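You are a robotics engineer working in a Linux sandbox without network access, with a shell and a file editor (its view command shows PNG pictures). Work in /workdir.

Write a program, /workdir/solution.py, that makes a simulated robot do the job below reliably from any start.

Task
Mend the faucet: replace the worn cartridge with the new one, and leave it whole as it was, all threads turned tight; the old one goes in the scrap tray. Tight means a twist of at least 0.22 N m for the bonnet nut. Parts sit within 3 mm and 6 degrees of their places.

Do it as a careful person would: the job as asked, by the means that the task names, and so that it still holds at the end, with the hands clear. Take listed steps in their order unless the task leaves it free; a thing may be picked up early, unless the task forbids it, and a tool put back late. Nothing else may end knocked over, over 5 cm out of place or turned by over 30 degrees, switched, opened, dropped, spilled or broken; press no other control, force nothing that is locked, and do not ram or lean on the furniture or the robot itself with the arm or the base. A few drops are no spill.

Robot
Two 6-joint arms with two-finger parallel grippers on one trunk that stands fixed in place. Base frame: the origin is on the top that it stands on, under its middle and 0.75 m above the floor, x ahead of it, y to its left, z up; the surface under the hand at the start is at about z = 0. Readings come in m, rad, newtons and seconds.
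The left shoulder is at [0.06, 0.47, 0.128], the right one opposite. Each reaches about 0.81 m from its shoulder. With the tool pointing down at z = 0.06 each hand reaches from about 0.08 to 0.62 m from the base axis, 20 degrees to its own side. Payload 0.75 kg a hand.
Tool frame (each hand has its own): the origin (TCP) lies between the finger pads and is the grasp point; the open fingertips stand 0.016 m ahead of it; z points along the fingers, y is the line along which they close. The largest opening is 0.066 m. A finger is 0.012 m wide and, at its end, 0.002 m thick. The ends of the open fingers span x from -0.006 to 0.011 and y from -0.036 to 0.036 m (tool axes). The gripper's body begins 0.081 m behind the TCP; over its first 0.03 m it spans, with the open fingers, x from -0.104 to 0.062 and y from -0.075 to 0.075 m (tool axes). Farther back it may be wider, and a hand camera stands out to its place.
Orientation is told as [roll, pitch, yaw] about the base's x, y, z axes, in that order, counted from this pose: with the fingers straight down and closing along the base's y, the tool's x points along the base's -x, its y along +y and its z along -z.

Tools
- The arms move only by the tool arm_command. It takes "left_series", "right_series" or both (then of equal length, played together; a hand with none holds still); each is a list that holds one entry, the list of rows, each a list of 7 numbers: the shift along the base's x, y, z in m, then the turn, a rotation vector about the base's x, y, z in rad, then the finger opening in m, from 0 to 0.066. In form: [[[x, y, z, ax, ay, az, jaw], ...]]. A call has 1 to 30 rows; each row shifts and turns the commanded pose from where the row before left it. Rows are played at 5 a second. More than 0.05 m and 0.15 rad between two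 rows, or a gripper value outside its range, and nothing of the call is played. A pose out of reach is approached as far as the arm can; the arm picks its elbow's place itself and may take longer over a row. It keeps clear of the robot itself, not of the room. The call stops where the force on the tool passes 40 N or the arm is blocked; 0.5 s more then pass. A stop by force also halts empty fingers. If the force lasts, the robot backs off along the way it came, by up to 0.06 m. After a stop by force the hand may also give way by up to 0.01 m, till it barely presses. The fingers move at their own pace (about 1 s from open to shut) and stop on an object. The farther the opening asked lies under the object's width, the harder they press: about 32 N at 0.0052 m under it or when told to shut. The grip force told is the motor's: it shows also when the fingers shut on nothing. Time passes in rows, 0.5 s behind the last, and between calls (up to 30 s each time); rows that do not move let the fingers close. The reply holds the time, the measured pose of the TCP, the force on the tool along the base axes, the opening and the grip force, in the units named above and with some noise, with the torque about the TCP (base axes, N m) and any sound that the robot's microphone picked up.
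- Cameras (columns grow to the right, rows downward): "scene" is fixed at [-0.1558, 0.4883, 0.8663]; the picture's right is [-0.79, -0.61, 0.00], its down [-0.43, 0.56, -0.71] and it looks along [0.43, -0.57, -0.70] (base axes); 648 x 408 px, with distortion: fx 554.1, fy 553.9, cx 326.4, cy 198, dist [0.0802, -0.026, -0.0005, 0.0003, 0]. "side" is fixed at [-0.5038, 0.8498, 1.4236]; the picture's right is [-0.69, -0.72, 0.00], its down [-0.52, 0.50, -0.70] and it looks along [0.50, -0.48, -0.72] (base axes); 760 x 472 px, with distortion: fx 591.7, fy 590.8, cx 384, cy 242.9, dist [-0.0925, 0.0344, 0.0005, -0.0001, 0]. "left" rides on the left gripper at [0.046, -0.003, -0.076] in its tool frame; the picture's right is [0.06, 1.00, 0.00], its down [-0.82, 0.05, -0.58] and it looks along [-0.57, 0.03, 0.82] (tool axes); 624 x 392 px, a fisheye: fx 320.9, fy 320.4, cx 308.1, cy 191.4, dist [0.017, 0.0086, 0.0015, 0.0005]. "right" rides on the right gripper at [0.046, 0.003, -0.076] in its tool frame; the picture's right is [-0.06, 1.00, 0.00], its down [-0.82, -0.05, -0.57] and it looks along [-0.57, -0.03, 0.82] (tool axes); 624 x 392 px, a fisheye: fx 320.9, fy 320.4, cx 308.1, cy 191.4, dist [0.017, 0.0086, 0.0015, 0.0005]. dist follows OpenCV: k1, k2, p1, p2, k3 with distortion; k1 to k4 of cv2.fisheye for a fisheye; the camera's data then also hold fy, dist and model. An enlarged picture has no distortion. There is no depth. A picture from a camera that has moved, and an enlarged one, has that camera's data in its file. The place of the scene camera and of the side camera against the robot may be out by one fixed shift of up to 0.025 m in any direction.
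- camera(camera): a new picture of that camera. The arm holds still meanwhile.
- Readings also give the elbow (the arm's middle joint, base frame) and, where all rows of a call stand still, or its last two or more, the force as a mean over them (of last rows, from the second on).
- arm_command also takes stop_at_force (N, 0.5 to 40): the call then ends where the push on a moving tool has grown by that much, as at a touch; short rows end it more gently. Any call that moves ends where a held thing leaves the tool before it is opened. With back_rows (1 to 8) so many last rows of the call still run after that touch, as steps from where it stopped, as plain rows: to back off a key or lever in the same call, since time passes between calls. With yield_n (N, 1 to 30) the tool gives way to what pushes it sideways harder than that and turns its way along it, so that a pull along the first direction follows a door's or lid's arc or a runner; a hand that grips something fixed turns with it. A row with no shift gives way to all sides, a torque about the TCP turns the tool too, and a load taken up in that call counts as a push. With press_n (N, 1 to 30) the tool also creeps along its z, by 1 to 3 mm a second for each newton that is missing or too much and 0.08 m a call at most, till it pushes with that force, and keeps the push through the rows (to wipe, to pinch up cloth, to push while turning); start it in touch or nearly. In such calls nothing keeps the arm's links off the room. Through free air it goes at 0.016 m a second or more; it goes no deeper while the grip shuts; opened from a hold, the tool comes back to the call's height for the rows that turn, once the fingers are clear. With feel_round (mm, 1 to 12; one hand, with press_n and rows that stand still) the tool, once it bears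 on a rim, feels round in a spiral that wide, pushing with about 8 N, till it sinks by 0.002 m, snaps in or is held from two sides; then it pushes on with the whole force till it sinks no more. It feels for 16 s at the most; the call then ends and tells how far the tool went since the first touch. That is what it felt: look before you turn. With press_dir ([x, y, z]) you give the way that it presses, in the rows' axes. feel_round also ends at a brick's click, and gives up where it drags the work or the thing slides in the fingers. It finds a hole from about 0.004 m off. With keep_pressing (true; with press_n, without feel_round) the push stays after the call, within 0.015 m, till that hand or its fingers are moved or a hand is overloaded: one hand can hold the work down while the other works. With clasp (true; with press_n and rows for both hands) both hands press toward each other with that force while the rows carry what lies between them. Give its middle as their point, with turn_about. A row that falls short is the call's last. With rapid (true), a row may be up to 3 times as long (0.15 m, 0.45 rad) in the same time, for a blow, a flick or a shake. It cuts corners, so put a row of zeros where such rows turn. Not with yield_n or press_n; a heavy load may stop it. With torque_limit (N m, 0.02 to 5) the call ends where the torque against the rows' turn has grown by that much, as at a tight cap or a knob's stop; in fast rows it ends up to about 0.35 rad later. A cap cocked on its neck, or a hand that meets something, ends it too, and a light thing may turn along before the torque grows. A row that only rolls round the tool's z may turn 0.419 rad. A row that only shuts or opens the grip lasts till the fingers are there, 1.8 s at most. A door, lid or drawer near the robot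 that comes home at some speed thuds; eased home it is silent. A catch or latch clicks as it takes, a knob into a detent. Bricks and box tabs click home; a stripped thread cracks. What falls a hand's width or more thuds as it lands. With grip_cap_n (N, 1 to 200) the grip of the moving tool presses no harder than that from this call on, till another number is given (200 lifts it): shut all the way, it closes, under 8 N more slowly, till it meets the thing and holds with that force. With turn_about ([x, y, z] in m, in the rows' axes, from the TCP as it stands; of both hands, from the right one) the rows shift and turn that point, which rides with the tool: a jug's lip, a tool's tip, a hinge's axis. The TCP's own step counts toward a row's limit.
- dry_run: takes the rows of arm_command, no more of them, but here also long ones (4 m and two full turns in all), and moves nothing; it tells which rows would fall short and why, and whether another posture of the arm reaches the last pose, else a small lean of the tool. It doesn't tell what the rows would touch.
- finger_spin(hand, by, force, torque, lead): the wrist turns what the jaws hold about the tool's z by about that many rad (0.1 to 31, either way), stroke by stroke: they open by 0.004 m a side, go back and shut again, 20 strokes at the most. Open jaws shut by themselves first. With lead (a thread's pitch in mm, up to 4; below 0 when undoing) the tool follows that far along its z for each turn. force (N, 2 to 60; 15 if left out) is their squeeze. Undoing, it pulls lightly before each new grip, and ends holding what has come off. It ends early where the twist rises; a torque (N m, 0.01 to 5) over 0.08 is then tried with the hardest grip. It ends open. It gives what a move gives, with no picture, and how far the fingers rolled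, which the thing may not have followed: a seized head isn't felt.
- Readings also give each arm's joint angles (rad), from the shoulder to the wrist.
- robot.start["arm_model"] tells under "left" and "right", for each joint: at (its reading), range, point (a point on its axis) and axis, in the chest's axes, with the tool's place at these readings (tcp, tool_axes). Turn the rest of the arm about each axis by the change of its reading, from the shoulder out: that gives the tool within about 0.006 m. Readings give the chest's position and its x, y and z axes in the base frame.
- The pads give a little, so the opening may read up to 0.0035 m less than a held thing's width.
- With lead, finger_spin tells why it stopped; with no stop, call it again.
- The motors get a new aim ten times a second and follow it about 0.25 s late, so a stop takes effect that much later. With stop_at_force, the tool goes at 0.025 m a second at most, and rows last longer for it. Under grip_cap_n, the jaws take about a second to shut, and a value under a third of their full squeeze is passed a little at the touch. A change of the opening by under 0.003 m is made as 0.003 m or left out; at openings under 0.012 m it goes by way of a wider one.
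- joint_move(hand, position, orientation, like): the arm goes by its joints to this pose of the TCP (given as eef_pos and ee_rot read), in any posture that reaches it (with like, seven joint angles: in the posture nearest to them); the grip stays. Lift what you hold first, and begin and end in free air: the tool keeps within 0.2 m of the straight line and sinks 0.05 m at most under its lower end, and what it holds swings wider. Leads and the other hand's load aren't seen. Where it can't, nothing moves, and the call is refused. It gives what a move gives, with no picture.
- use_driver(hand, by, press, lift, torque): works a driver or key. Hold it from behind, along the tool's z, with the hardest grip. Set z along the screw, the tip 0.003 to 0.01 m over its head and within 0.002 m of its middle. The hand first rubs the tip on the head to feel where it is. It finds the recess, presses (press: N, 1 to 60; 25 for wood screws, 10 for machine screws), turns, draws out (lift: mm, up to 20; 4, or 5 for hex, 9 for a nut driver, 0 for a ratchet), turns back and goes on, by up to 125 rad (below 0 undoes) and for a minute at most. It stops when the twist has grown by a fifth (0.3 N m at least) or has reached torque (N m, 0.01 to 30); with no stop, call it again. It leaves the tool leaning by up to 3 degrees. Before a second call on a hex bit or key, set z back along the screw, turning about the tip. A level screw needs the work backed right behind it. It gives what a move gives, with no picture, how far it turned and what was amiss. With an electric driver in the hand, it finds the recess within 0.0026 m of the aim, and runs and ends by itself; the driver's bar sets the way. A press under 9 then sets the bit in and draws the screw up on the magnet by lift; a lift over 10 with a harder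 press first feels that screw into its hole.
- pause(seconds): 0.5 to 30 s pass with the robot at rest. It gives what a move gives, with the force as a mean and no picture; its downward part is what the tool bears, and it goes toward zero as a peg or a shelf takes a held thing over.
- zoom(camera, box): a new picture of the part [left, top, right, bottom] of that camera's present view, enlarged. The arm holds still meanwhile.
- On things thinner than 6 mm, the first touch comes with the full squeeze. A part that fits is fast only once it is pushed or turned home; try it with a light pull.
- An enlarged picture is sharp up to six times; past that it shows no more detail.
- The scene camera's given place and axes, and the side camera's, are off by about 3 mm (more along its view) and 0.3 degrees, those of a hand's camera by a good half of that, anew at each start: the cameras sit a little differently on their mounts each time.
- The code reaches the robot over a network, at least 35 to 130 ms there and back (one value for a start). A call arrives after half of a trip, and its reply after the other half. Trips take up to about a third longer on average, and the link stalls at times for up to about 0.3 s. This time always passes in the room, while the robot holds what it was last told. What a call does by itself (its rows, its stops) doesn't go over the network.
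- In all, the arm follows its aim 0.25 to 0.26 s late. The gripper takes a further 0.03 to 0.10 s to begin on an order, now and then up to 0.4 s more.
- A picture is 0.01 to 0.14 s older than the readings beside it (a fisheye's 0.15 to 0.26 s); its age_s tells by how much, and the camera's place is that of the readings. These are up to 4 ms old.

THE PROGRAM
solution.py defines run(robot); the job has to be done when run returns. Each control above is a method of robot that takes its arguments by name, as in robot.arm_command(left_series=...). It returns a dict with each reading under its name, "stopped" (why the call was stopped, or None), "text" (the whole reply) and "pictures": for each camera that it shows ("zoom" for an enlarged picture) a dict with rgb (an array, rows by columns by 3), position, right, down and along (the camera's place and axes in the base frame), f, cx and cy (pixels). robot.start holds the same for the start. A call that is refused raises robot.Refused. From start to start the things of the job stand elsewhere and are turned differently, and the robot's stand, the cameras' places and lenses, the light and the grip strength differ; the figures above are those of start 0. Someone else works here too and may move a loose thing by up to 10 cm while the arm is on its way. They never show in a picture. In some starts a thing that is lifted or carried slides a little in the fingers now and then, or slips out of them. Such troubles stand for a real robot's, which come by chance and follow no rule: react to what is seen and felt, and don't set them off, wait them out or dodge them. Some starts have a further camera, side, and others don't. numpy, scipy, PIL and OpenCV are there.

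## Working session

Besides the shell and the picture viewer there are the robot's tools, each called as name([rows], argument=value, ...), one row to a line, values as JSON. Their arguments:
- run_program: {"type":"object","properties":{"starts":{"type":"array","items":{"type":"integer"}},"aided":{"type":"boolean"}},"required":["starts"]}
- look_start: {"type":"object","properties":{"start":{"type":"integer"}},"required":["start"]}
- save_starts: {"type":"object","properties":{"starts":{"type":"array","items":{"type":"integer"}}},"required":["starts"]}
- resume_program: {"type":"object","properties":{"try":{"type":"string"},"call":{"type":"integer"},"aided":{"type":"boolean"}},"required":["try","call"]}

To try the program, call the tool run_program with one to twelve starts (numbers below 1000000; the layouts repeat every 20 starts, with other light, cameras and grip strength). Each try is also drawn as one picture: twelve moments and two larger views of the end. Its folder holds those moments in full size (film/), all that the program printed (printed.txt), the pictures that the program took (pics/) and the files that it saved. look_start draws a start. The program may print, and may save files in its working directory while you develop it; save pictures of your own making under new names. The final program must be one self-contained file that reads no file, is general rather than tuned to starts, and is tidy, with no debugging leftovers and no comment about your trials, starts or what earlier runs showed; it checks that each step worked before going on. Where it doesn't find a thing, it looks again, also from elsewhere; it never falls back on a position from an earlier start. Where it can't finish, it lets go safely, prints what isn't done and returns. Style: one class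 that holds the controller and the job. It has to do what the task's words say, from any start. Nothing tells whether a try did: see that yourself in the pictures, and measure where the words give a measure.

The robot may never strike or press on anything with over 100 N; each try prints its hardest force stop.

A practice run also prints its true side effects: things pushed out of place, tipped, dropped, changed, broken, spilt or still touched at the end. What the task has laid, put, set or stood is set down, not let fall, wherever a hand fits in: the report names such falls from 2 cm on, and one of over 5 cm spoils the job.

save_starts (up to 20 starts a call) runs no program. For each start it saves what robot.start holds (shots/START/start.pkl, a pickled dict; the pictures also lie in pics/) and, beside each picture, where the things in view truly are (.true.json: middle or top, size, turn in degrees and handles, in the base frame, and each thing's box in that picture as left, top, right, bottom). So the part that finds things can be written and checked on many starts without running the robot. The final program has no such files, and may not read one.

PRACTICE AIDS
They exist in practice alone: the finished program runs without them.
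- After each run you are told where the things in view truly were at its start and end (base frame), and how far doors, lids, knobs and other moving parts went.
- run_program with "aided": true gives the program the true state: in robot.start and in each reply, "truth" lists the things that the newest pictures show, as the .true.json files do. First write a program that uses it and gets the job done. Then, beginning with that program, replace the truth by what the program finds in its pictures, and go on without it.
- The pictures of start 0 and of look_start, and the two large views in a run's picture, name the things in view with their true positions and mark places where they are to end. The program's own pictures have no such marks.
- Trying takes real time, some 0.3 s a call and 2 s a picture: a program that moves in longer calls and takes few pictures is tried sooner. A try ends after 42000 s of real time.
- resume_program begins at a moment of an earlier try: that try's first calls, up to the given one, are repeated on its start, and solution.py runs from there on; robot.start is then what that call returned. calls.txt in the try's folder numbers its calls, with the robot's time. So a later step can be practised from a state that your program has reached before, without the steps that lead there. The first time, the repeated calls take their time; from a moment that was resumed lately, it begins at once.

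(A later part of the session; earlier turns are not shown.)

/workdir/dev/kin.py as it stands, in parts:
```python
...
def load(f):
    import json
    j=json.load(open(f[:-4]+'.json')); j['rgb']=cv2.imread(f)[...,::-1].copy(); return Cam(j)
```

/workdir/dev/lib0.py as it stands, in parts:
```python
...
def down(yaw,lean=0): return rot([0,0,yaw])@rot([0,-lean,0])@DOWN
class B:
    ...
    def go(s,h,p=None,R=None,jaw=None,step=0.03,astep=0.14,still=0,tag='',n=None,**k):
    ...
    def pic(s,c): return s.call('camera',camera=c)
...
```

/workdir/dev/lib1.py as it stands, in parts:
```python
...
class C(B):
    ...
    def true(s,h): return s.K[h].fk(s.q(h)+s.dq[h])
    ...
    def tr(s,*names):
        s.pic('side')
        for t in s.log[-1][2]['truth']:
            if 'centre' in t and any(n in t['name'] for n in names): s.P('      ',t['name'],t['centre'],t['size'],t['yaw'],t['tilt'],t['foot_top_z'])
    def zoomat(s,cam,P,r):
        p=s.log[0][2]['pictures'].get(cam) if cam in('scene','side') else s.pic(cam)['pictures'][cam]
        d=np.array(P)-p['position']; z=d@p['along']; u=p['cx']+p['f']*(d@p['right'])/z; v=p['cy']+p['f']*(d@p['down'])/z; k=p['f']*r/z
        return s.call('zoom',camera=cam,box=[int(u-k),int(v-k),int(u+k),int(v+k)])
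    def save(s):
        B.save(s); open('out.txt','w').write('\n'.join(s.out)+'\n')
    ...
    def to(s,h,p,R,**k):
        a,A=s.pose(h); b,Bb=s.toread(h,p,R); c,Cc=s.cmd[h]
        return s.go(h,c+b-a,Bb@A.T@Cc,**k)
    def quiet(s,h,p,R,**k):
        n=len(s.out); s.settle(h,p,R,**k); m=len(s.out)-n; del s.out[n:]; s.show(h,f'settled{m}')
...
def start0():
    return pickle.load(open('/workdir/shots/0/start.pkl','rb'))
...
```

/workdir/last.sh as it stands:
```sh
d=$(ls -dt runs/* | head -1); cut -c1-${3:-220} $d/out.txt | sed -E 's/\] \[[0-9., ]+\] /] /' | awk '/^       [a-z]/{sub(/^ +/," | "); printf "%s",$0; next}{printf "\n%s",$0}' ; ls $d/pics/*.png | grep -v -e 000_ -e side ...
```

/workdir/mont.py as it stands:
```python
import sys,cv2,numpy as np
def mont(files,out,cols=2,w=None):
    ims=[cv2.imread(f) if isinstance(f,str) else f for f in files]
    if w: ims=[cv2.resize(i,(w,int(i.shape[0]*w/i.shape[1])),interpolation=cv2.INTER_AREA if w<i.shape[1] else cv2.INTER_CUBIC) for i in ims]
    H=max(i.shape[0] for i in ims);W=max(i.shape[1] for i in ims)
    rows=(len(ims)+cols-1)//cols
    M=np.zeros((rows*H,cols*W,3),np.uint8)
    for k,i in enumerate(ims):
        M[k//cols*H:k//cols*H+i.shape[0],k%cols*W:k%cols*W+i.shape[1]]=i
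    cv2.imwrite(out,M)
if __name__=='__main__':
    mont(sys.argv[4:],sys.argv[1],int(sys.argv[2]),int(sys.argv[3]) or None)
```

View /workdir/m1.png

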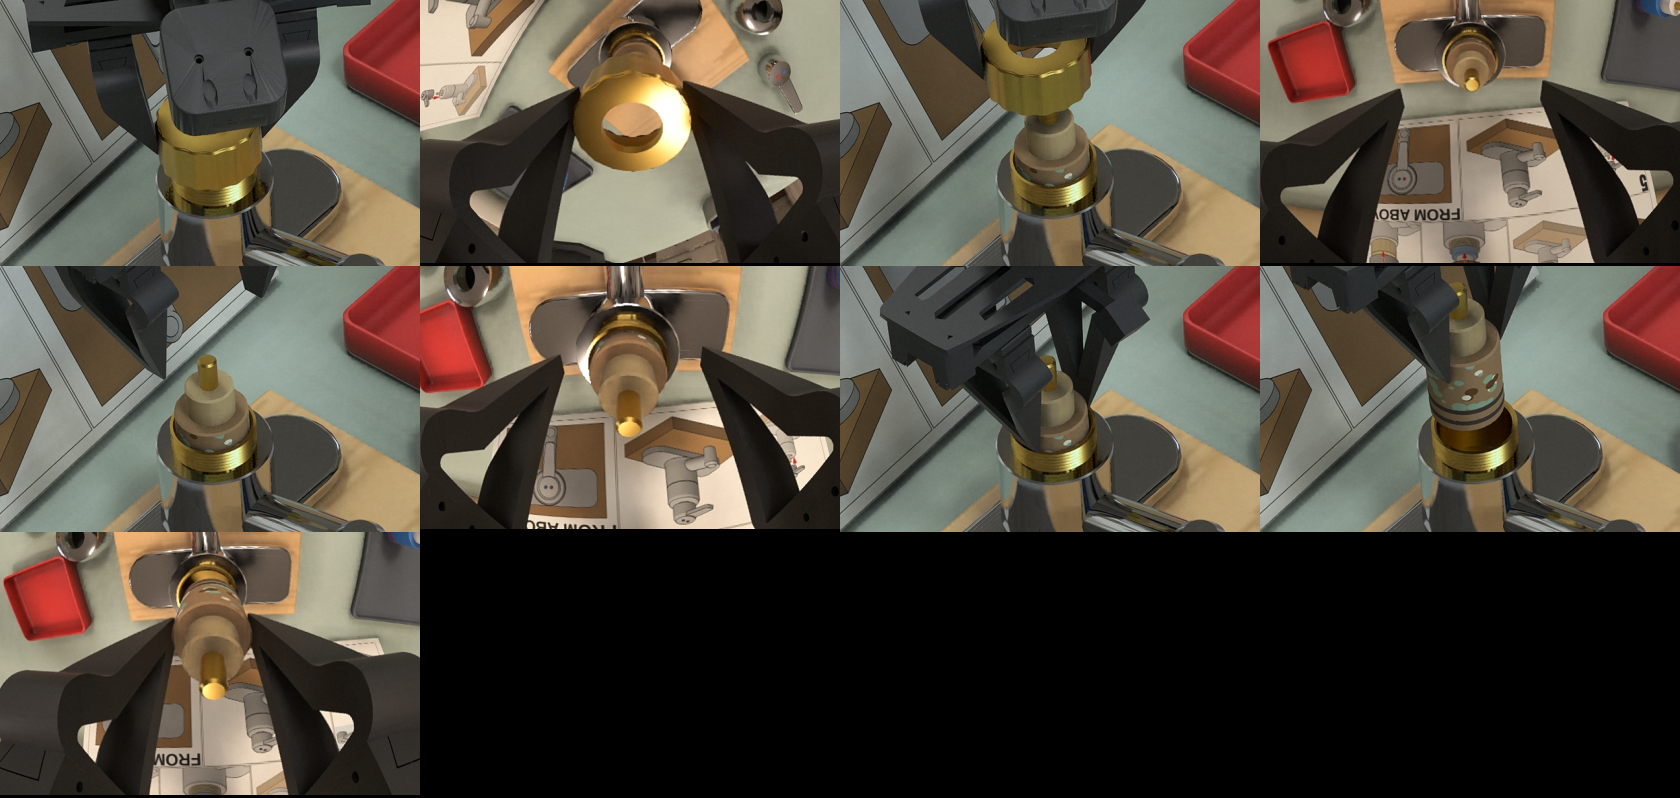

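```bash
cd /workdir; cat > dev/e7.py <<'E'
def run(robot):
    st=start0()
    b=C(robot,{'right':[0.02382, -0.00226, -0.00578, -0.04435, -0.01315, 0.0395]},st); h='right'; b.jaw[h]=0.0
    b.cmd=pickle.load(open('/workdir/runs/009_start0/cmds.pkl','rb'))[-1]
    b.log[0]=('start',{},st)
    F=np.array([0.3692,-0.079,0.002]); Z=lambda z,F=F:F+[0,0,z]
    look=lambda:b.zoomat('scene',[.358,-.057,.12],.06)
    try:
        R=down(0)
        for d in ([.001,0],[.002,0],[.003,0],[-.001,0],[-.002,0],[-.003,0],[0,.002],[0,-.002]):
            G=F+[*d,0]
            b.to(h,Z(.168,G),R,step=.01); del b.out[-1]
            b.desc(h,G,.144,R,verbose=False); b.P('       d',d);b.tr('worn','spare')
        b.to(h,Z(.168),R,step=.01)
        b.desc(h,F,.11,R,verbose=False); b.tr('worn','spare')
        b.go(h,jaw=.066,n=1,tag='open'); b.to(h,Z(.18),R); b.tr('worn','spare')
        P=np.array([0.2512,-0.28,0.002])
        b.to(h,Z(.18,P),R); b.to(h,Z(.05,P),R); b.desc(h,P,.021,R,verbose=False)
        b.go(h,jaw=0,n=1,tag='shut'); b.to(h,Z(.18,P),R);  b.tr('nut'); b.pic(h)
        b.to(h,Z(.185),R); b.quiet(h,Z(.178),R); b.tr('nut','spare');b.pic(h); look()
    finally: b.save()
E
cat dev/lib0.py dev/lib1.py dev/e7.py > solution.py; tail -1 runs/009_start0/calls.txt
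```

```text
247 218.9 s camera
```

resume_program(try="009_start0", call=247, aided=true)

```text
start 0: the program ran to its end; ended at 298 s after 104 calls; force stops 0; side effects: bonnet nut is still touched; picture: runs/010_start0/film.png
truly, at the start (base frame, m): spare faucet middle [0.339, -0.077, 0.05], turned -90.0 degrees; new cartridge middle [0.307, 0.145, 0.042], turned 156.0 degrees; trim dome middle [0.368, -0.077, 0.105], turned -90.0 degrees; mixer lever middle [0.342, -0.077, 0.144], turned -90.0 degrees; scrap tray top [0.368, -0.296, 0.004], turned -90.0 degrees; orange t-shirt middle [0.436, 0.453, 0.036], its own corners (two of the hem, then the upper outer ends) [[0.44, 0.374, 0.005], [0.432, 0.446, 0.005], [0.534, 0.502, 0.005], [0.359, 0.398, 0.005]], the middle of its top edge [0.459, 0.537, 0.009], 21% lying open; washing tub middle [0.445, 0.45, 0.035], turned -90.0 degrees; scrap tray middle [0.368, -0.296, 0.013], turned -90.0 degrees; faucet leaflet middle [0.566, -0.048, 0.133], turned -87.0 degrees; parts tray middle [0.351, 0.206, 0.005], turned -94.0 degrees
truly, at the end (base frame, m): spare faucet middle [0.339, -0.08, 0.05], turned -91.0 degrees; new cartridge middle [0.307, 0.145, 0.042], turned 156.0 degrees; trim dome middle [0.306, -0.21, 0.017], turned -88.0 degrees; bonnet nut middle [0.374, -0.08, 0.168], turned -57.0 degrees; mixer lever middle [0.195, -0.196, 0.018], turned -88.0 degrees; worn cartridge middle [0.35, -0.076, 0.117], turned -104.0 degrees; scrap tray top [0.368, -0.296, 0.004], turned -90.0 degrees; faucet leaflet middle [0.566, -0.048, 0.133], turned -87.0 degrees; orange t-shirt middle [0.436, 0.453, 0.036], its own corners (two of the hem, then the upper outer ends) [[0.44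, 0.374, 0.005], [0.432, 0.446, 0.005], [0.534, 0.502, 0.005], [0.359, 0.398, 0.005]], the middle of its top edge [0.459, 0.537, 0.009], 21% lying open; washing tub middle [0.445, 0.45, 0.035], turned -90.0 degrees; scrap tray middle [0.368, -0.296, 0.013], turned -90.0 degrees; parts tray middle [0.351, 0.206, 0.005], turned -94.0 degrees
```

```bash
cd /workdir; bash last.sh 4 420 200
```

```text
 10 desc t=226.8 p=[370.6 -79.2 154.1] z=[0.2 0.6] yaw=-0.2 e=[ 0.2 -0.2 -1.1] F=[4.2, 5.7, 12.3] T=[-0.38, 0.02, 0.0] o=0.0333 g=31.9 st=None | d [0.001, 0] | spare faucet [0.339, -0.08, 0.05] -91.0 0 [0.0, 0.1] | worn cartridge [0.372, -0.08, 0.138] -90.0 1 [0.1, 0.176]
 20 desc t=234.3 p=[372.4 -78.4 154.3] z=[0.6 0.6] yaw=-0.2 e=[5.1 0.4 7. ] F=[5.5, 4.8, 16.8] T=[0.28, -0.32, -0.03] o=0.0333 g=32.0 st=None | d [0.002, 0] | spare faucet [0.339, -0.08, 0.05] -91.0 0 [0.0, 0.1] | worn cartridge [0.373, -0.079, 0.138] -91.0 1 [0.1, 0.176]
 25 desc t=237.8 p=[370.6 -76.1 154.2] z=[0.1 0.3] yaw=0.6 e=[-5.4  4.4  0.4] F=[4.5, 7.8, 12.8] T=[-0.09, 0.22, 0.08] o=0.0333 g=32.3 st=None | d [0.003, 0] | spare faucet [0.339, -0.08, 0.05] -91.0 0 [0.0, 0.1] | worn cartridge [0.372, -0.077, 0.138] -90.0 2 [0.1, 0.177]
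 33 desc t=243.6 p=[369.8 -80.6 153.7] z=[0.4 0.5] yaw=-0.3 e=[ 9.5 -5.6  1.9] F=[6.4, 4.2, 13.9] T=[-0.37, -0.29, 0.0] o=0.0333 g=31.8 st=None | d [-0.001, 0] | spare faucet [0.339, -0.08, 0.05] -91.0 0 [0.0, 0.1] | worn cartridge [0.371, -0.081, 0.138] -91.0 4 [0.098, 0.177]
 42 desc t=250.1 p=[366.8 -79.6 152.8] z=[0.4 0.3] yaw=-0.1 e=[-3.   3.2  5.7] F=[2.0, 3.0, 13.3] T=[-0.06, -0.02, 0.02] o=0.0333 g=32.0 st=None | d [-0.002, 0] | spare faucet [0.339, -0.08, 0.05] -91.0 0 [0.0, 0.1] | worn cartridge [0.368, -0.08, 0.137] -90.0 6 [0.097, 0.176]
 47 desc t=253.5 p=[367.4 -79.9 152.8] z=[0.2 0.3] yaw=-0.3 e=[ 1.6 -0.2 -2.4] F=[5.2, 4.3, 12.2] T=[-0.24, 0.08, 0.01] o=0.0333 g=32.0 st=None | d [-0.003, 0] | spare faucet [0.339, -0.08, 0.05] -91.0 0 [0.0, 0.1] | worn cartridge [0.368, -0.08, 0.137] -91.0 7 [0.097, 0.177]
 55 desc t=259.4 p=[368.7 -76.9 154.1] z=[0.2 0.3] yaw=0.2 e=[-1.3  0.5 -0.3] F=[4.1, 3.2, 14.5] T=[-0.18, 0.3, 0.05] o=0.0333 g=31.9 st=None | d [0, 0.002] | spare faucet [0.339, -0.08, 0.05] -91.0 0 [0.0, 0.1] | worn cartridge [0.37, -0.078, 0.138] -90.0 7 [0.098, 0.178]
 66 desc t=267.5 p=[366.  -79.7 152.1] z=[0.4 0.3] yaw=0.1 e=[-4.   3.9  8.7] F=[2.6, 5.5, 19.6] T=[-0.44, -0.06, 0.01] o=0.0337 g=32.2 st=None | d [0, -0.002] | spare faucet [0.339, -0.08, 0.05] -91.0 0 [0.0, 0.1] | worn cartridge [0.367, -0.08, 0.136] -90.0 9 [0.096, 0.177]
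 68  t=268.6 p=[368.2 -82.1 153.7] z=[-1.5 -1.5] yaw=0.3 e=[-5.1  0.8 -7.4] F=[-8.3, -9.5, -2.7] T=[0.18, -0.08, -0.01] o=0.0337 g=32.1 st=None
 70 desc t=270.2 p=[370.7 -80.4 153. ] z=[-0.1 -0.4] yaw=-0.3 e=[-2.  -0.7 -2.1] F=[4.3, 3.6, 12.7] T=[-0.36, 0.28, 0.02] o=0.0337 g=32.1 st=None | spare faucet [0.339, -0.08, 0.05] -91.0 0 [0.0, 0.1] | worn cartridge [0.372, -0.081, 0.137] -91.0 9 [0.097, 0.178]
 72 open t=271.4 p=[370.6 -79.6 149.2] z=[ 0.  -0.2] yaw=-0.4 e=[-2.1 -0.  -5.9] F=[1.7, 1.9, 2.6] T=[-0.16, 0.07, -0.01] o=0.066 g=0.0 st=None
 73  t=272.4 p=[369.1 -81.  174.9] z=[-0.4 -0.6] yaw=-0.2 e=[ -2.2  -2.  -13. ] F=[-4.9, -6.2, -4.0] T=[0.09, -0.15, -0.02] o=0.066 g=0.1 st=None | spare faucet [0.339, -0.08, 0.05] -91.0 0 [0.0, 0.1] | worn cartridge [0.35, -0.076, 0.117] -104.0 88 [0.096, 0.138]
 75  t=274.7 p=[ 253.4 -273.1  190.9] z=[0.4 0.4] yaw=0.2 e=[ 0.2  4.7 -4.1] F=[4.5, 5.1, 2.5] T=[0.0, -0.09, -0.01] o=0.066 g=0.1 st=None
 76  t=276.2 p=[ 250.6 -283.9   56.3] z=[0.5 0.6] yaw=0.1 e=[-0.5  0.9  0.1] F=[0.5, 1.2, 2.7] T=[-0.17, 0.09, 0.06] o=0.066 g=0.0 st=None
 88 desc t=285.6 p=[ 250.9 -280.6   22.8] z=[-0.3  0.2] yaw=0.1 e=[-2.   0.3  0.5] F=[-0.3, 0.9, 3.9] T=[-0.09, 0.13, -0.03] o=0.066 g=0.0 st=None
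 89 shut t=287.3 p=[ 251.3 -280.2   22.5] z=[-0.2  0.3] yaw=0.1 e=[-1.6  0.6  0.2] F=[-0.1, -0.6, 6.8] T=[0.15, -0.03, 0.04] o=0.0476 g=31.7 st=None
 90  t=289.1 p=[ 252.1 -282.5  170.9] z=[-1.1 -1.3] yaw=-0.0 e=[ -0.8  -2.  -10.8] F=[1.1, 0.4, -5.8] T=[0.08, -0.16, 0.03] o=0.0476 g=31.7 st=None | bonnet nut [0.252, -0.282, 0.161] -57.0 2 [0.148, 0.174]
 93  t=291.5 p=[367.7 -79.7 188. ] z=[0.3 0.1] yaw=-0.0 e=[-2.3 -2.6 -9.9] F=[-8.0, -9.9, -5.7] T=[0.09, -0.14, 0.01] o=0.0476 g=31.4 st=None
101 settled8 t=297.9 p=[370.8 -79.2 180.2] z=[0. 0.] yaw=-0.0 e=[  0.1   0.4 -14.9] F=[0.8, 0.4, -2.6] T=[0.11, 0.03, 0.0] o=0.0476 g=31.5 st=None | spare faucet [0.339, -0.08, 0.05] -91.0 0 [0.0, 0.1] | bonnet nut [0.374, -0.08, 0.168] -57.0 0 [0.156, 0.18]
```

```bash
cd /workdir; ls; ls runs dev; cat dev/lib0.py dev/lib1.py; cat dev/e7.py
```

```text
dev
last.sh
m1.png
m2.png
mont.py
pics
runs
shots
solution.py
start0
dev:
calib.py
e1.py
e2.py
e3.py
e4.py
e5.py
e6.py
e7.py
fitk.py
fr.py
fr2.py
kin.py
leaf.py
lib0.py
lib1.py
pnp.py
tmpl.png

runs:
002_start0
003_start0
004_start0
004_start13
004_start4
005_start0
006_start0
007_start0
008_start0
009_start0
010_start0
import numpy as np, pickle
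from scipy.spatial.transform import Rotation as Ro
np.set_printoptions(precision=4,suppress=True,linewidth=200)
DOWN=np.diag([-1.,1,-1])
def rot(v): return Ro.from_rotvec(v).as_matrix()
def rv(R): return Ro.from_matrix(R).as_rotvec()
def down(yaw,lean=0): return rot([0,0,yaw])@rot([0,-lean,0])@DOWN
class B:
    def __init__(s,robot):
        s.r=robot; s.last=robot.start; s.log=[('start',{},robot.start)]
        s.cmd={h:s.pose(h) for h in('left','right')}
        s.jaw={h:robot.start[h+'_opening'] for h in('left','right')}
    def pose(s,h):
        return np.array(s.last[h+'_eef_pos']),Ro.from_euler('xyz',s.last[h+'_ee_rot']).as_matrix()@DOWN
    def call(s,name,**k):
        r=getattr(s.r,name)(**k)
        if 'left_eef_pos' in r: s.last=r
        s.log.append((name,k,r)); return r
    def show(s,h,tag=''):
        p,R=s.pose(h); c,C=s.cmd[h]; l=s.last
        print(f"{len(s.log)-1:3d} {tag} t={l['time']} p={p*1000} e={(p-c)*1000} rerr={np.degrees(rv(R@C.T)).round(2)} F={l[h+'_ft_force']} T={l[h+'_wrist_torque']} o={l[h+'_opening']} g={l[h+'_grip_force']} st={l['stopped']}")
    def go(s,h,p=None,R=None,jaw=None,step=0.03,astep=0.14,still=0,tag='',n=None,**k):
        c,C=s.cmd[h]
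        p=c if p is None else np.array(p,float); R=C if R is None else R
        if jaw is not None: s.jaw[h]=jaw
        w=rv(R@C.T); d=p-c
        n=n or max(1,int(np.ceil(max(np.linalg.norm(d)/step,np.linalg.norm(w)/astep))))
        rows=[[*(d/n),*(w/n),s.jaw[h]]]*n+[[0]*6+[s.jaw[h]]]*still
        rows=[[float(x) for x in r] for r in rows]
        for i in range(0,len(rows),30):
            r=s.call('arm_command',**{h+'_series':[rows[i:i+30]]},**k)
        s.cmd[h]=(p,R); s.show(h,tag); return r
    def by(s,h,d,**k): return s.go(h,s.cmd[h][0]+np.array(d),**k)
    def pic(s,c): return s.call('camera',camera=c)
    def truth(s,name,src=None):
        for n,k,r in reversed(s.log):
            for t in r.get('truth',[]):
                if t['name']==name and 'centre' in t: return t
    def save(s): pickle.dump(s.log,open('log.pkl','wb'))
J=[0,1,3,4,5,6]
class Kin:
    def __init__(s,start,h):
        m=start['arm_model'][h]; c=np.array([0,0,0.128])
        s.at=np.array(m['at'])[J]; s.ax=np.array(m['axis'])[J]; s.ax/=np.linalg.norm(s.ax,axis=1)[:,None]; s.pt=np.array(m['point'])[J]+c
        s.tcp=np.array(m['tcp'])+c; s.R=Ro.from_matrix(np.array(m['tool_axes']).T).as_matrix()
    def fk(s,q,jac=False):
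        R=np.eye(3); t=np.zeros(3); A=[];P=[]
        for a,p,d in zip(s.ax,s.pt,q-s.at):
            A.append(R@a);P.append(R@p+t)
            r=rot(a*d); t=t+R@(p-r@p); R=R@r
        p=R@s.tcp+t
        if jac: return p,R@s.R,np.vstack([np.cross(A,p-np.array(P)).T,np.array(A).T])
        return p,R@s.R
    def ik(s,p,R,q):
        q=np.array(q,float)
        for i in range(40):
            a,A,Jm=s.fk(q,True); e=np.r_[p-a,rv(R@A.T)]
            if np.abs(e).max()<1e-7: break
            d=np.linalg.solve(Jm.T@Jm+1e-6*np.eye(6),Jm.T@e); q+=d*min(1,.4/np.abs(d).max())
        return q
class C(B):
    def __init__(s,robot,dq,st=None,cmd=None):
        B.__init__(s,robot); st=st or robot.start
        s.K={h:Kin(st,h) for h in('left','right')}; s.dq={h:np.array(dq.get(h,np.zeros(6))) for h in s.K}; s.out=[]
    def P(s,*a): s.out.append(' '.join(str(x) for x in a))
    def q(s,h): return s.K[h].ik(*s.pose(h),np.array(s.last[h+'_joint angles'])[J])
    def true(s,h): return s.K[h].fk(s.q(h)+s.dq[h])
    def toread(s,h,p,R): return s.K[h].fk(s.K[h].ik(np.array(p,float),R,s.q(h))-s.dq[h])
    def show(s,h,tag=''):
        p,R=s.true(h); c,Cc=s.cmd[h]; l=s.last
        s.P(f"{len(s.log)-1:3d} {tag} t={l['time']} p={(p*1000).round(1)} z={np.degrees(R[:2,2]).round(1)} yaw={np.degrees(np.arctan2(-R[0,1],R[1,1])):.1f} e={((s.pose(h)[0]-c)*1000).round(1)} F={l[h+'_ft_force']} T={l[h+'_wrist_torque']} o={l[h+'_opening']} g={l[h+'_grip_force']} st={l['stopped']}")
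        x=[t for t in l['text'].split('\n') if not t.startswith(('left','right','chest','time'))]
        if x: s.P('      ',x)
    def move(s,h,p,R,**k): return s.go(h,*s.toread(h,p,R),**k)
    def settle(s,h,p,R,tol=0.001,n=8,zw=1):
        K=s.K[h]; qt=K.ik(np.array(p,float),R,s.q(h))-s.dq[h]
        for i in range(n):
            a,A=s.true(h)
            if np.linalg.norm((a-p)*[1,1,zw])<tol and np.linalg.norm(rv(R@A.T))<0.012: break
            q=s.q(h); qc=K.ik(*s.cmd[h],q)
            s.go(h,*K.fk(qc+0.8*(qt-q)),tag='settle')
    def tr(s,*names):
        s.pic('side')
        for t in s.log[-1][2]['truth']:
            if 'centre' in t and any(n in t['name'] for n in names): s.P('      ',t['name'],t['centre'],t['size'],t['yaw'],t['tilt'],t['foot_top_z'])
    def zoomat(s,cam,P,r):
        p=s.log[0][2]['pictures'].get(cam) if cam in('scene','side') else s.pic(cam)['pictures'][cam]
        d=np.array(P)-p['position']; z=d@p['along']; u=p['cx']+p['f']*(d@p['right'])/z; v=p['cy']+p['f']*(d@p['down'])/z; k=p['f']*r/z
        return s.call('zoom',camera=cam,box=[int(u-k),int(v-k),int(u+k),int(v+k)])
    def save(s):
        B.save(s); open('out.txt','w').write('\n'.join(s.out)+'\n')
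    def sync(s,h): s.cmd[h]=s.pose(h)
    def to(s,h,p,R,**k):
        a,A=s.pose(h); b,Bb=s.toread(h,p,R); c,Cc=s.cmd[h]
        return s.go(h,c+b-a,Bb@A.T@Cc,**k)
    def quiet(s,h,p,R,**k):
        n=len(s.out); s.settle(h,p,R,**k); m=len(s.out)-n; del s.out[n:]; s.show(h,f'settled{m}')
    def spin(s,h,**k):
        r=s.call('finger_spin',hand=h,**k); s.show(h,'spin'); s.jaw[h]=r[h+'_opening']; return r
def start0():
    return pickle.load(open('/workdir/shots/0/start.pkl','rb'))
def _settle(s,h,p,R,tol=0.001,n=8,zw=.5):
    for i in range(n):
        a,A=s.true(h)
        if np.linalg.norm((a-p)*[1,1,zw])<tol and np.linalg.norm(rv(R@A.T))<0.012: break
        s.to(h,a+.8*(p-a),rot(.8*rv(R@A.T))@A,tag='settle')
C.settle=_settle
def _roll(s,h,a,dz=0,**k):
    c,Cc=s.cmd[h]; A=s.pose(h)[1]
    return s.go(h,c+[0,0,dz],rot(-a*A[:,2])@Cc,**k)
C.roll=_roll
def _roll(s,h,a,dz=0,**k):
    c,Cc=s.cmd[h]; n=int(np.ceil(abs(a)/.3))
    ax=-Cc[:,2]; rows=[[0,0,dz/n,*map(float,ax*a/n),s.jaw[h]]]*n+[[0]*6+[s.jaw[h]]]*k.pop('still',0); tag=k.pop('tag','roll')
    r=s.call('arm_command',**{h+'_series':[rows]},**k); s.cmd[h]=(c+[0,0,dz],rot(ax*a)@Cc); s.show(h,tag); return r
C.roll=_roll
def _desc(s,h,F,z,R,step=.003,fmax=12,verbose=True):
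    for i in range(60):
        a,A=s.true(h); d=(F-a)*.7; d[2]=-min(step,a[2]-F[2]-z)
        if a[2]-F[2]<z+.0007: break
        n=len(s.out); s.to(h,a+d,rot(.6*rv(R@A.T))@A,tag='desc')
        if not verbose: del s.out[n:]
        if s.last[h+'_ft_force'][2]>fmax: break
    if not verbose: s.show(h,'desc')
C.desc=_desc
def _call(s,name,**k):
    r=B.call(s,name,**k); s.cmds.append(dict(s.cmd)); return r
C.call=_call; C.cmds=[]
def _save(s):
    B.save(s); open('out.txt','w').write('\n'.join(s.out)+'\n'); pickle.dump(s.cmds[1:]+[dict(s.cmd)],open('cmds.pkl','wb'))
C.save=_save
def run(robot):
    st=start0()
    b=C(robot,{'right':[0.02382, -0.00226, -0.00578, -0.04435, -0.01315, 0.0395]},st); h='right'; b.jaw[h]=0.0
    b.cmd=pickle.load(open('/workdir/runs/009_start0/cmds.pkl','rb'))[-1]
    b.log[0]=('start',{},st)
    F=np.array([0.3692,-0.079,0.002]); Z=lambda z,F=F:F+[0,0,z]
    look=lambda:b.zoomat('scene',[.358,-.057,.12],.06)
    try:
        R=down(0)
        for d in ([.001,0],[.002,0],[.003,0],[-.001,0],[-.002,0],[-.003,0],[0,.002],[0,-.002]):
            G=F+[*d,0]
            b.to(h,Z(.168,G),R,step=.01); del b.out[-1]
            b.desc(h,G,.144,R,verbose=False); b.P('       d',d);b.tr('worn','spare')
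        b.to(h,Z(.168),R,step=.01)
        b.desc(h,F,.11,R,verbose=False); b.tr('worn','spare')
        b.go(h,jaw=.066,n=1,tag='open'); b.to(h,Z(.18),R); b.tr('worn','spare')
        P=np.array([0.2512,-0.28,0.002])
        b.to(h,Z(.18,P),R); b.to(h,Z(.05,P),R); b.desc(h,P,.021,R,verbose=False)
        b.go(h,jaw=0,n=1,tag='shut'); b.to(h,Z(.18,P),R);  b.tr('nut'); b.pic(h)
        b.to(h,Z(.185),R); b.quiet(h,Z(.178),R); b.tr('nut','spare');b.pic(h); look()
    finally: b.save()
```

```bash
cd /workdir; cat dev/kin.py; cat last.sh; cat mont.py; cat dev/fitk.py; python -c "
import json
for t in json.load(open('shots/0/pics/000_scene.true.json'))['things']: print(t)
"
```

```text
import numpy as np, pickle, cv2
from scipy.spatial.transform import Rotation as Ro
np.set_printoptions(precision=4,suppress=True,linewidth=200)
DOWN=np.diag([-1.,1,-1])
def rot(v): return Ro.from_rotvec(v).as_matrix()
def rv(R): return Ro.from_matrix(R).as_rotvec()
J=[0,1,3,4,5,6]
class Kin:
    def __init__(s,start,h):
        m=start['arm_model'][h]; c=np.array([0,0,0.128])
        s.at=np.array(m['at'])[J]; s.ax=np.array(m['axis'])[J]; s.ax/=np.linalg.norm(s.ax,axis=1)[:,None]; s.pt=np.array(m['point'])[J]+c
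        s.tcp=np.array(m['tcp'])+c; s.R=Ro.from_matrix(np.array(m['tool_axes']).T).as_matrix()
    def fk(s,q,jac=False):
        R=np.eye(3); t=np.zeros(3); A=[];P=[]
        for a,p,d in zip(s.ax,s.pt,q-s.at):
            A.append(R@a);P.append(R@p+t)
            r=rot(a*d); t=t+R@(p-r@p); R=R@r
        p=R@s.tcp+t
        if jac: return p,R@s.R,np.vstack([np.cross(A,p-np.array(P)).T,np.array(A).T])
        return p,R@s.R
    def ik(s,p,R,q):
        q=np.array(q,float)
        for i in range(30):
            a,A,Jm=s.fk(q,True); e=np.r_[p-a,rv(R@A.T)]
            if np.abs(e).max()<1e-7: break
            q+=np.linalg.solve(Jm.T@Jm+1e-7*np.eye(6),Jm.T@e)
        return q
def pose(r,h): return np.array(r[h+'_eef_pos']),Ro.from_euler('xyz',r[h+'_ee_rot']).as_matrix()@DOWN
class Cam:
    def __init__(s,p):
        s.p=np.array(p['position'],float); s.R=Ro.from_matrix(np.array([p['right'],p['down'],p['along']]).T).as_matrix()
        s.f=np.array([p['f'],p.get('fy',p['f'])]); s.c=np.array([p['cx'],p['cy']]); s.d=p.get('dist'); s.m=p.get('model'); s.rgb=p.get('rgb')
    def px(s,X):
        x=X[...,:2]/X[...,2:]
        if s.m=='fisheye':
            r=np.linalg.norm(X[...,:2],axis=-1,keepdims=True)+1e-12; t=np.arctan2(r,X[...,2:]); k=s.d
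            x=X[...,:2]/r*t*(1+k[0]*t**2+k[1]*t**4+k[2]*t**6+k[3]*t**8)
        elif s.m:
            k=s.d; r2=(x**2).sum(-1,keepdims=True); a,b=x[...,:1],x[...,1:]
            x=x*(1+k[0]*r2+k[1]*r2**2+k[4]*r2**3)+np.concatenate([2*k[2]*a*b+k[3]*(r2+2*a*a),k[2]*(r2+2*b*b)+2*k[3]*a*b],-1)
        return x*s.f+s.c
    def proj(s,P,p=None,R=None):
        return s.px((np.asarray(P,float)-(s.p if p is None else p))@(s.R if R is None else R))
    def ray(s,uv):
        uv=np.asarray(uv,float).reshape(-1,1,2); K=np.array([[s.f[0],0,s.c[0]],[0,s.f[1],s.c[1]],[0,0,1]])
        if s.m=='fisheye': x=cv2.fisheye.undistortPoints(uv,K,np.array(s.d,float))
        else: x=cv2.undistortPoints(uv,K,np.array(s.d if s.m else [0.]*5))
        x=np.c_[x.reshape(-1,2),np.ones(len(x))]
        return (x/np.linalg.norm(x,axis=1)[:,None])@s.R.T
    def onz(s,uv,z):
        d=s.ray(uv); return s.p+d*((z-s.p[2])/d[:,2:])
def load(f):
    import json
    j=json.load(open(f[:-4]+'.json')); j['rgb']=cv2.imread(f)[...,::-1].copy(); return Cam(j)
d=$(ls -dt runs/* | head -1); cut -c1-${3:-220} $d/out.txt | sed -E 's/\] \[[0-9., ]+\] /] /' | awk '/^       [a-z]/{sub(/^ +/," | "); printf "%s",$0; next}{printf "\n%s",$0}' ; ls $d/pics/*.png | grep -v -e 000_ -e side | xargs python3 mont.py m1.png ${1:-4} ${2:-420}
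import sys,cv2,numpy as np
def mont(files,out,cols=2,w=None):
    ims=[cv2.imread(f) if isinstance(f,str) else f for f in files]
    if w: ims=[cv2.resize(i,(w,int(i.shape[0]*w/i.shape[1])),interpolation=cv2.INTER_AREA if w<i.shape[1] else cv2.INTER_CUBIC) for i in ims]
    H=max(i.shape[0] for i in ims);W=max(i.shape[1] for i in ims)
    rows=(len(ims)+cols-1)//cols
    M=np.zeros((rows*H,cols*W,3),np.uint8)
    for k,i in enumerate(ims):
        M[k//cols*H:k//cols*H+i.shape[0],k%cols*W:k%cols*W+i.shape[1]]=i
    cv2.imwrite(out,M)
if __name__=='__main__':
    mont(sys.argv[4:],sys.argv[1],int(sys.argv[2]),int(sys.argv[3]) or None)
from pnp import *
for run in sys.argv[1:]:
    st,L,out=pickle.load(open(run+'/pnp.pkl','rb')); h=out[0]['h']; K=Kin(st,h)
    for o in out:
        p,R=pose(o['last'],h); o['q']=K.ik(p,R,np.array(o['last'][h+'_joint angles'])[J]); o['pR']=(p,R)
        a,A,Jm=K.fk(o['q'],True)
    mp=np.mean([o['pR'][1].T@(o['c'].p-o['pR'][0]) for o in out],0); mR=Ro.from_matrix([o['pR'][1].T@o['c'].R for o in out]).mean().as_matrix()
    print('mount spread',np.std([o['pR'][1].T@(o['c'].p-o['pR'][0]) for o in out],0)*1000, np.degrees(np.std([rv(o['pR'][1].T@o['c'].R@mR.T) for o in out],0)))
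    for mode in (0,1):
        def cam(x,o):
            q=o['q']; dq=x[:6].copy()
            if mode:
                Jm=K.fk(q,True)[2]; dq+=x[18:24]*(-Jm[2])
            p,R=K.fk(q+dq); return p+R@(mp+x[6:9]),R@rot(x[9:12])@mR
        def f(x):
            r=[]
            Lx=(L[0]+x[12:15],rot(x[15:18])@L[1],rot(x[15:18])@L[2])
            for o in out: r.append((o['c'].proj(P3(o['tu'],Lx),*cam(x,o))-o['uv']).ravel())
            return np.r_[np.concatenate(r),.5*x/np.r_[[.05]*6,[.002]*3,[.003]*3,[.01]*3,[.01]*3,[.1]*6]]
        r=least_squares(f,np.zeros(24),loss='soft_l1',f_scale=.3); x=r.x
        print(run,mode,'med',np.median(np.abs(r.fun)).round(3),'dq',np.degrees(x[:6]).round(2),'mount',(x[6:9]*1000).round(1),np.degrees(x[9:12]).round(2),'leaf',(x[12:15]*1000).round(1),np.degrees(x[15:18]).round(2),'sag',x[18:].round(3))
        Lx=(L[0]+x[12:15],rot(x[15:18])@L[1],rot(x[15:18])@L[2]); E=[]
        for o in out:
            p,R=cam(x,o); y,e=fit(o['c'],Lx,P3(o['tu'],Lx),o['uv'],np.zeros(6)); c=o['c']; Rt=rot(y[3:])@c.R
            E.append(np.r_[(c.p+y[:3]-Rt@mR.T@mp-p+R@mR.T@mp)*1000,np.degrees(rv(Rt@R.T))])
        print(np.std(E,0).round(2),np.abs(E).max(0).round(2))
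{'name': 'spare faucet', 'centre': [0.339, -0.077, 0.05], 'size': [0.18, 0.149, 0.1], 'yaw': -90.0, 'tilt': 0, 'foot_top_z': [0.0, 0.1], 'box': [241, 204, 352, 294]}
{'name': 'new cartridge', 'centre': [0.307, 0.145, 0.042], 'size': [0.035, 0.035, 0.076], 'yaw': 156.0, 'tilt': 0, 'foot_top_z': [0.004, 0.08], 'box': [220, 306, 243, 341]}
{'name': 'trim dome', 'centre': [0.368, -0.077, 0.105], 'size': [0.056, 0.056, 0.034], 'yaw': -90.0, 'tilt': 0, 'foot_top_z': [0.088, 0.122], 'box': [270, 198, 299, 224]}
{'name': 'mixer lever', 'centre': [0.342, -0.077, 0.144], 'size': [0.04, 0.093, 0.036], 'yaw': -90.0, 'tilt': 0, 'foot_top_z': [0.126, 0.162], 'box': [273, 184, 316, 208]}
{'name': 'scrap tray', 'top': [0.368, -0.296, 0.004], 'size': [0.11, 0.09], 'yaw': -90.0}
{'name': 'orange t-shirt', 'centre': [0.436, 0.453, 0.036], 'corners': [[0.554, 0.5, 0.012], [0.48, 0.552, 0.006], [0.336, 0.382, 0.008], [0.385, 0.352, 0.008]], 'top_z': 0.115, 'own_corners': [[0.44, 0.374, 0.005], [0.432, 0.446, 0.005], [0.534, 0.502, 0.005], [0.359, 0.398, 0.005]], 'lies_open': 0.21, 'neck': [0.459, 0.537, 0.009], 'box': [12, 369, 108, 404]}
{'name': 'washing tub', 'centre': [0.445, 0.45, 0.035], 'size': [0.23, 0.3, 0.07], 'yaw': -90.0, 'tilt': 0, 'foot_top_z': [0.0, 0.07], 'box': [-15, 305, 145, 414]}
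{'name': 'scrap tray', 'centre': [0.368, -0.296, 0.013], 'size': [0.12, 0.1, 0.025], 'yaw': -90.0, 'tilt': 0, 'foot_top_z': [0.0, 0.025], 'box': [317, 158, 381, 208]}
{'name': 'faucet leaflet', 'centre': [0.566, -0.048, 0.133], 'size': [0.42, 0.193, 0.265], 'yaw': -87.0, 'tilt': 0, 'foot_top_z': [0.0, 0.265], 'box': [73, 53, 302, 295]}
{'name': 'parts tray', 'centre': [0.351, 0.206, 0.005], 'size': [0.21, 0.17, 0.01], 'yaw': -94.0, 'tilt': 0, 'foot_top_z': [0.0, 0.01], 'box': [112, 282, 266, 412]}
```

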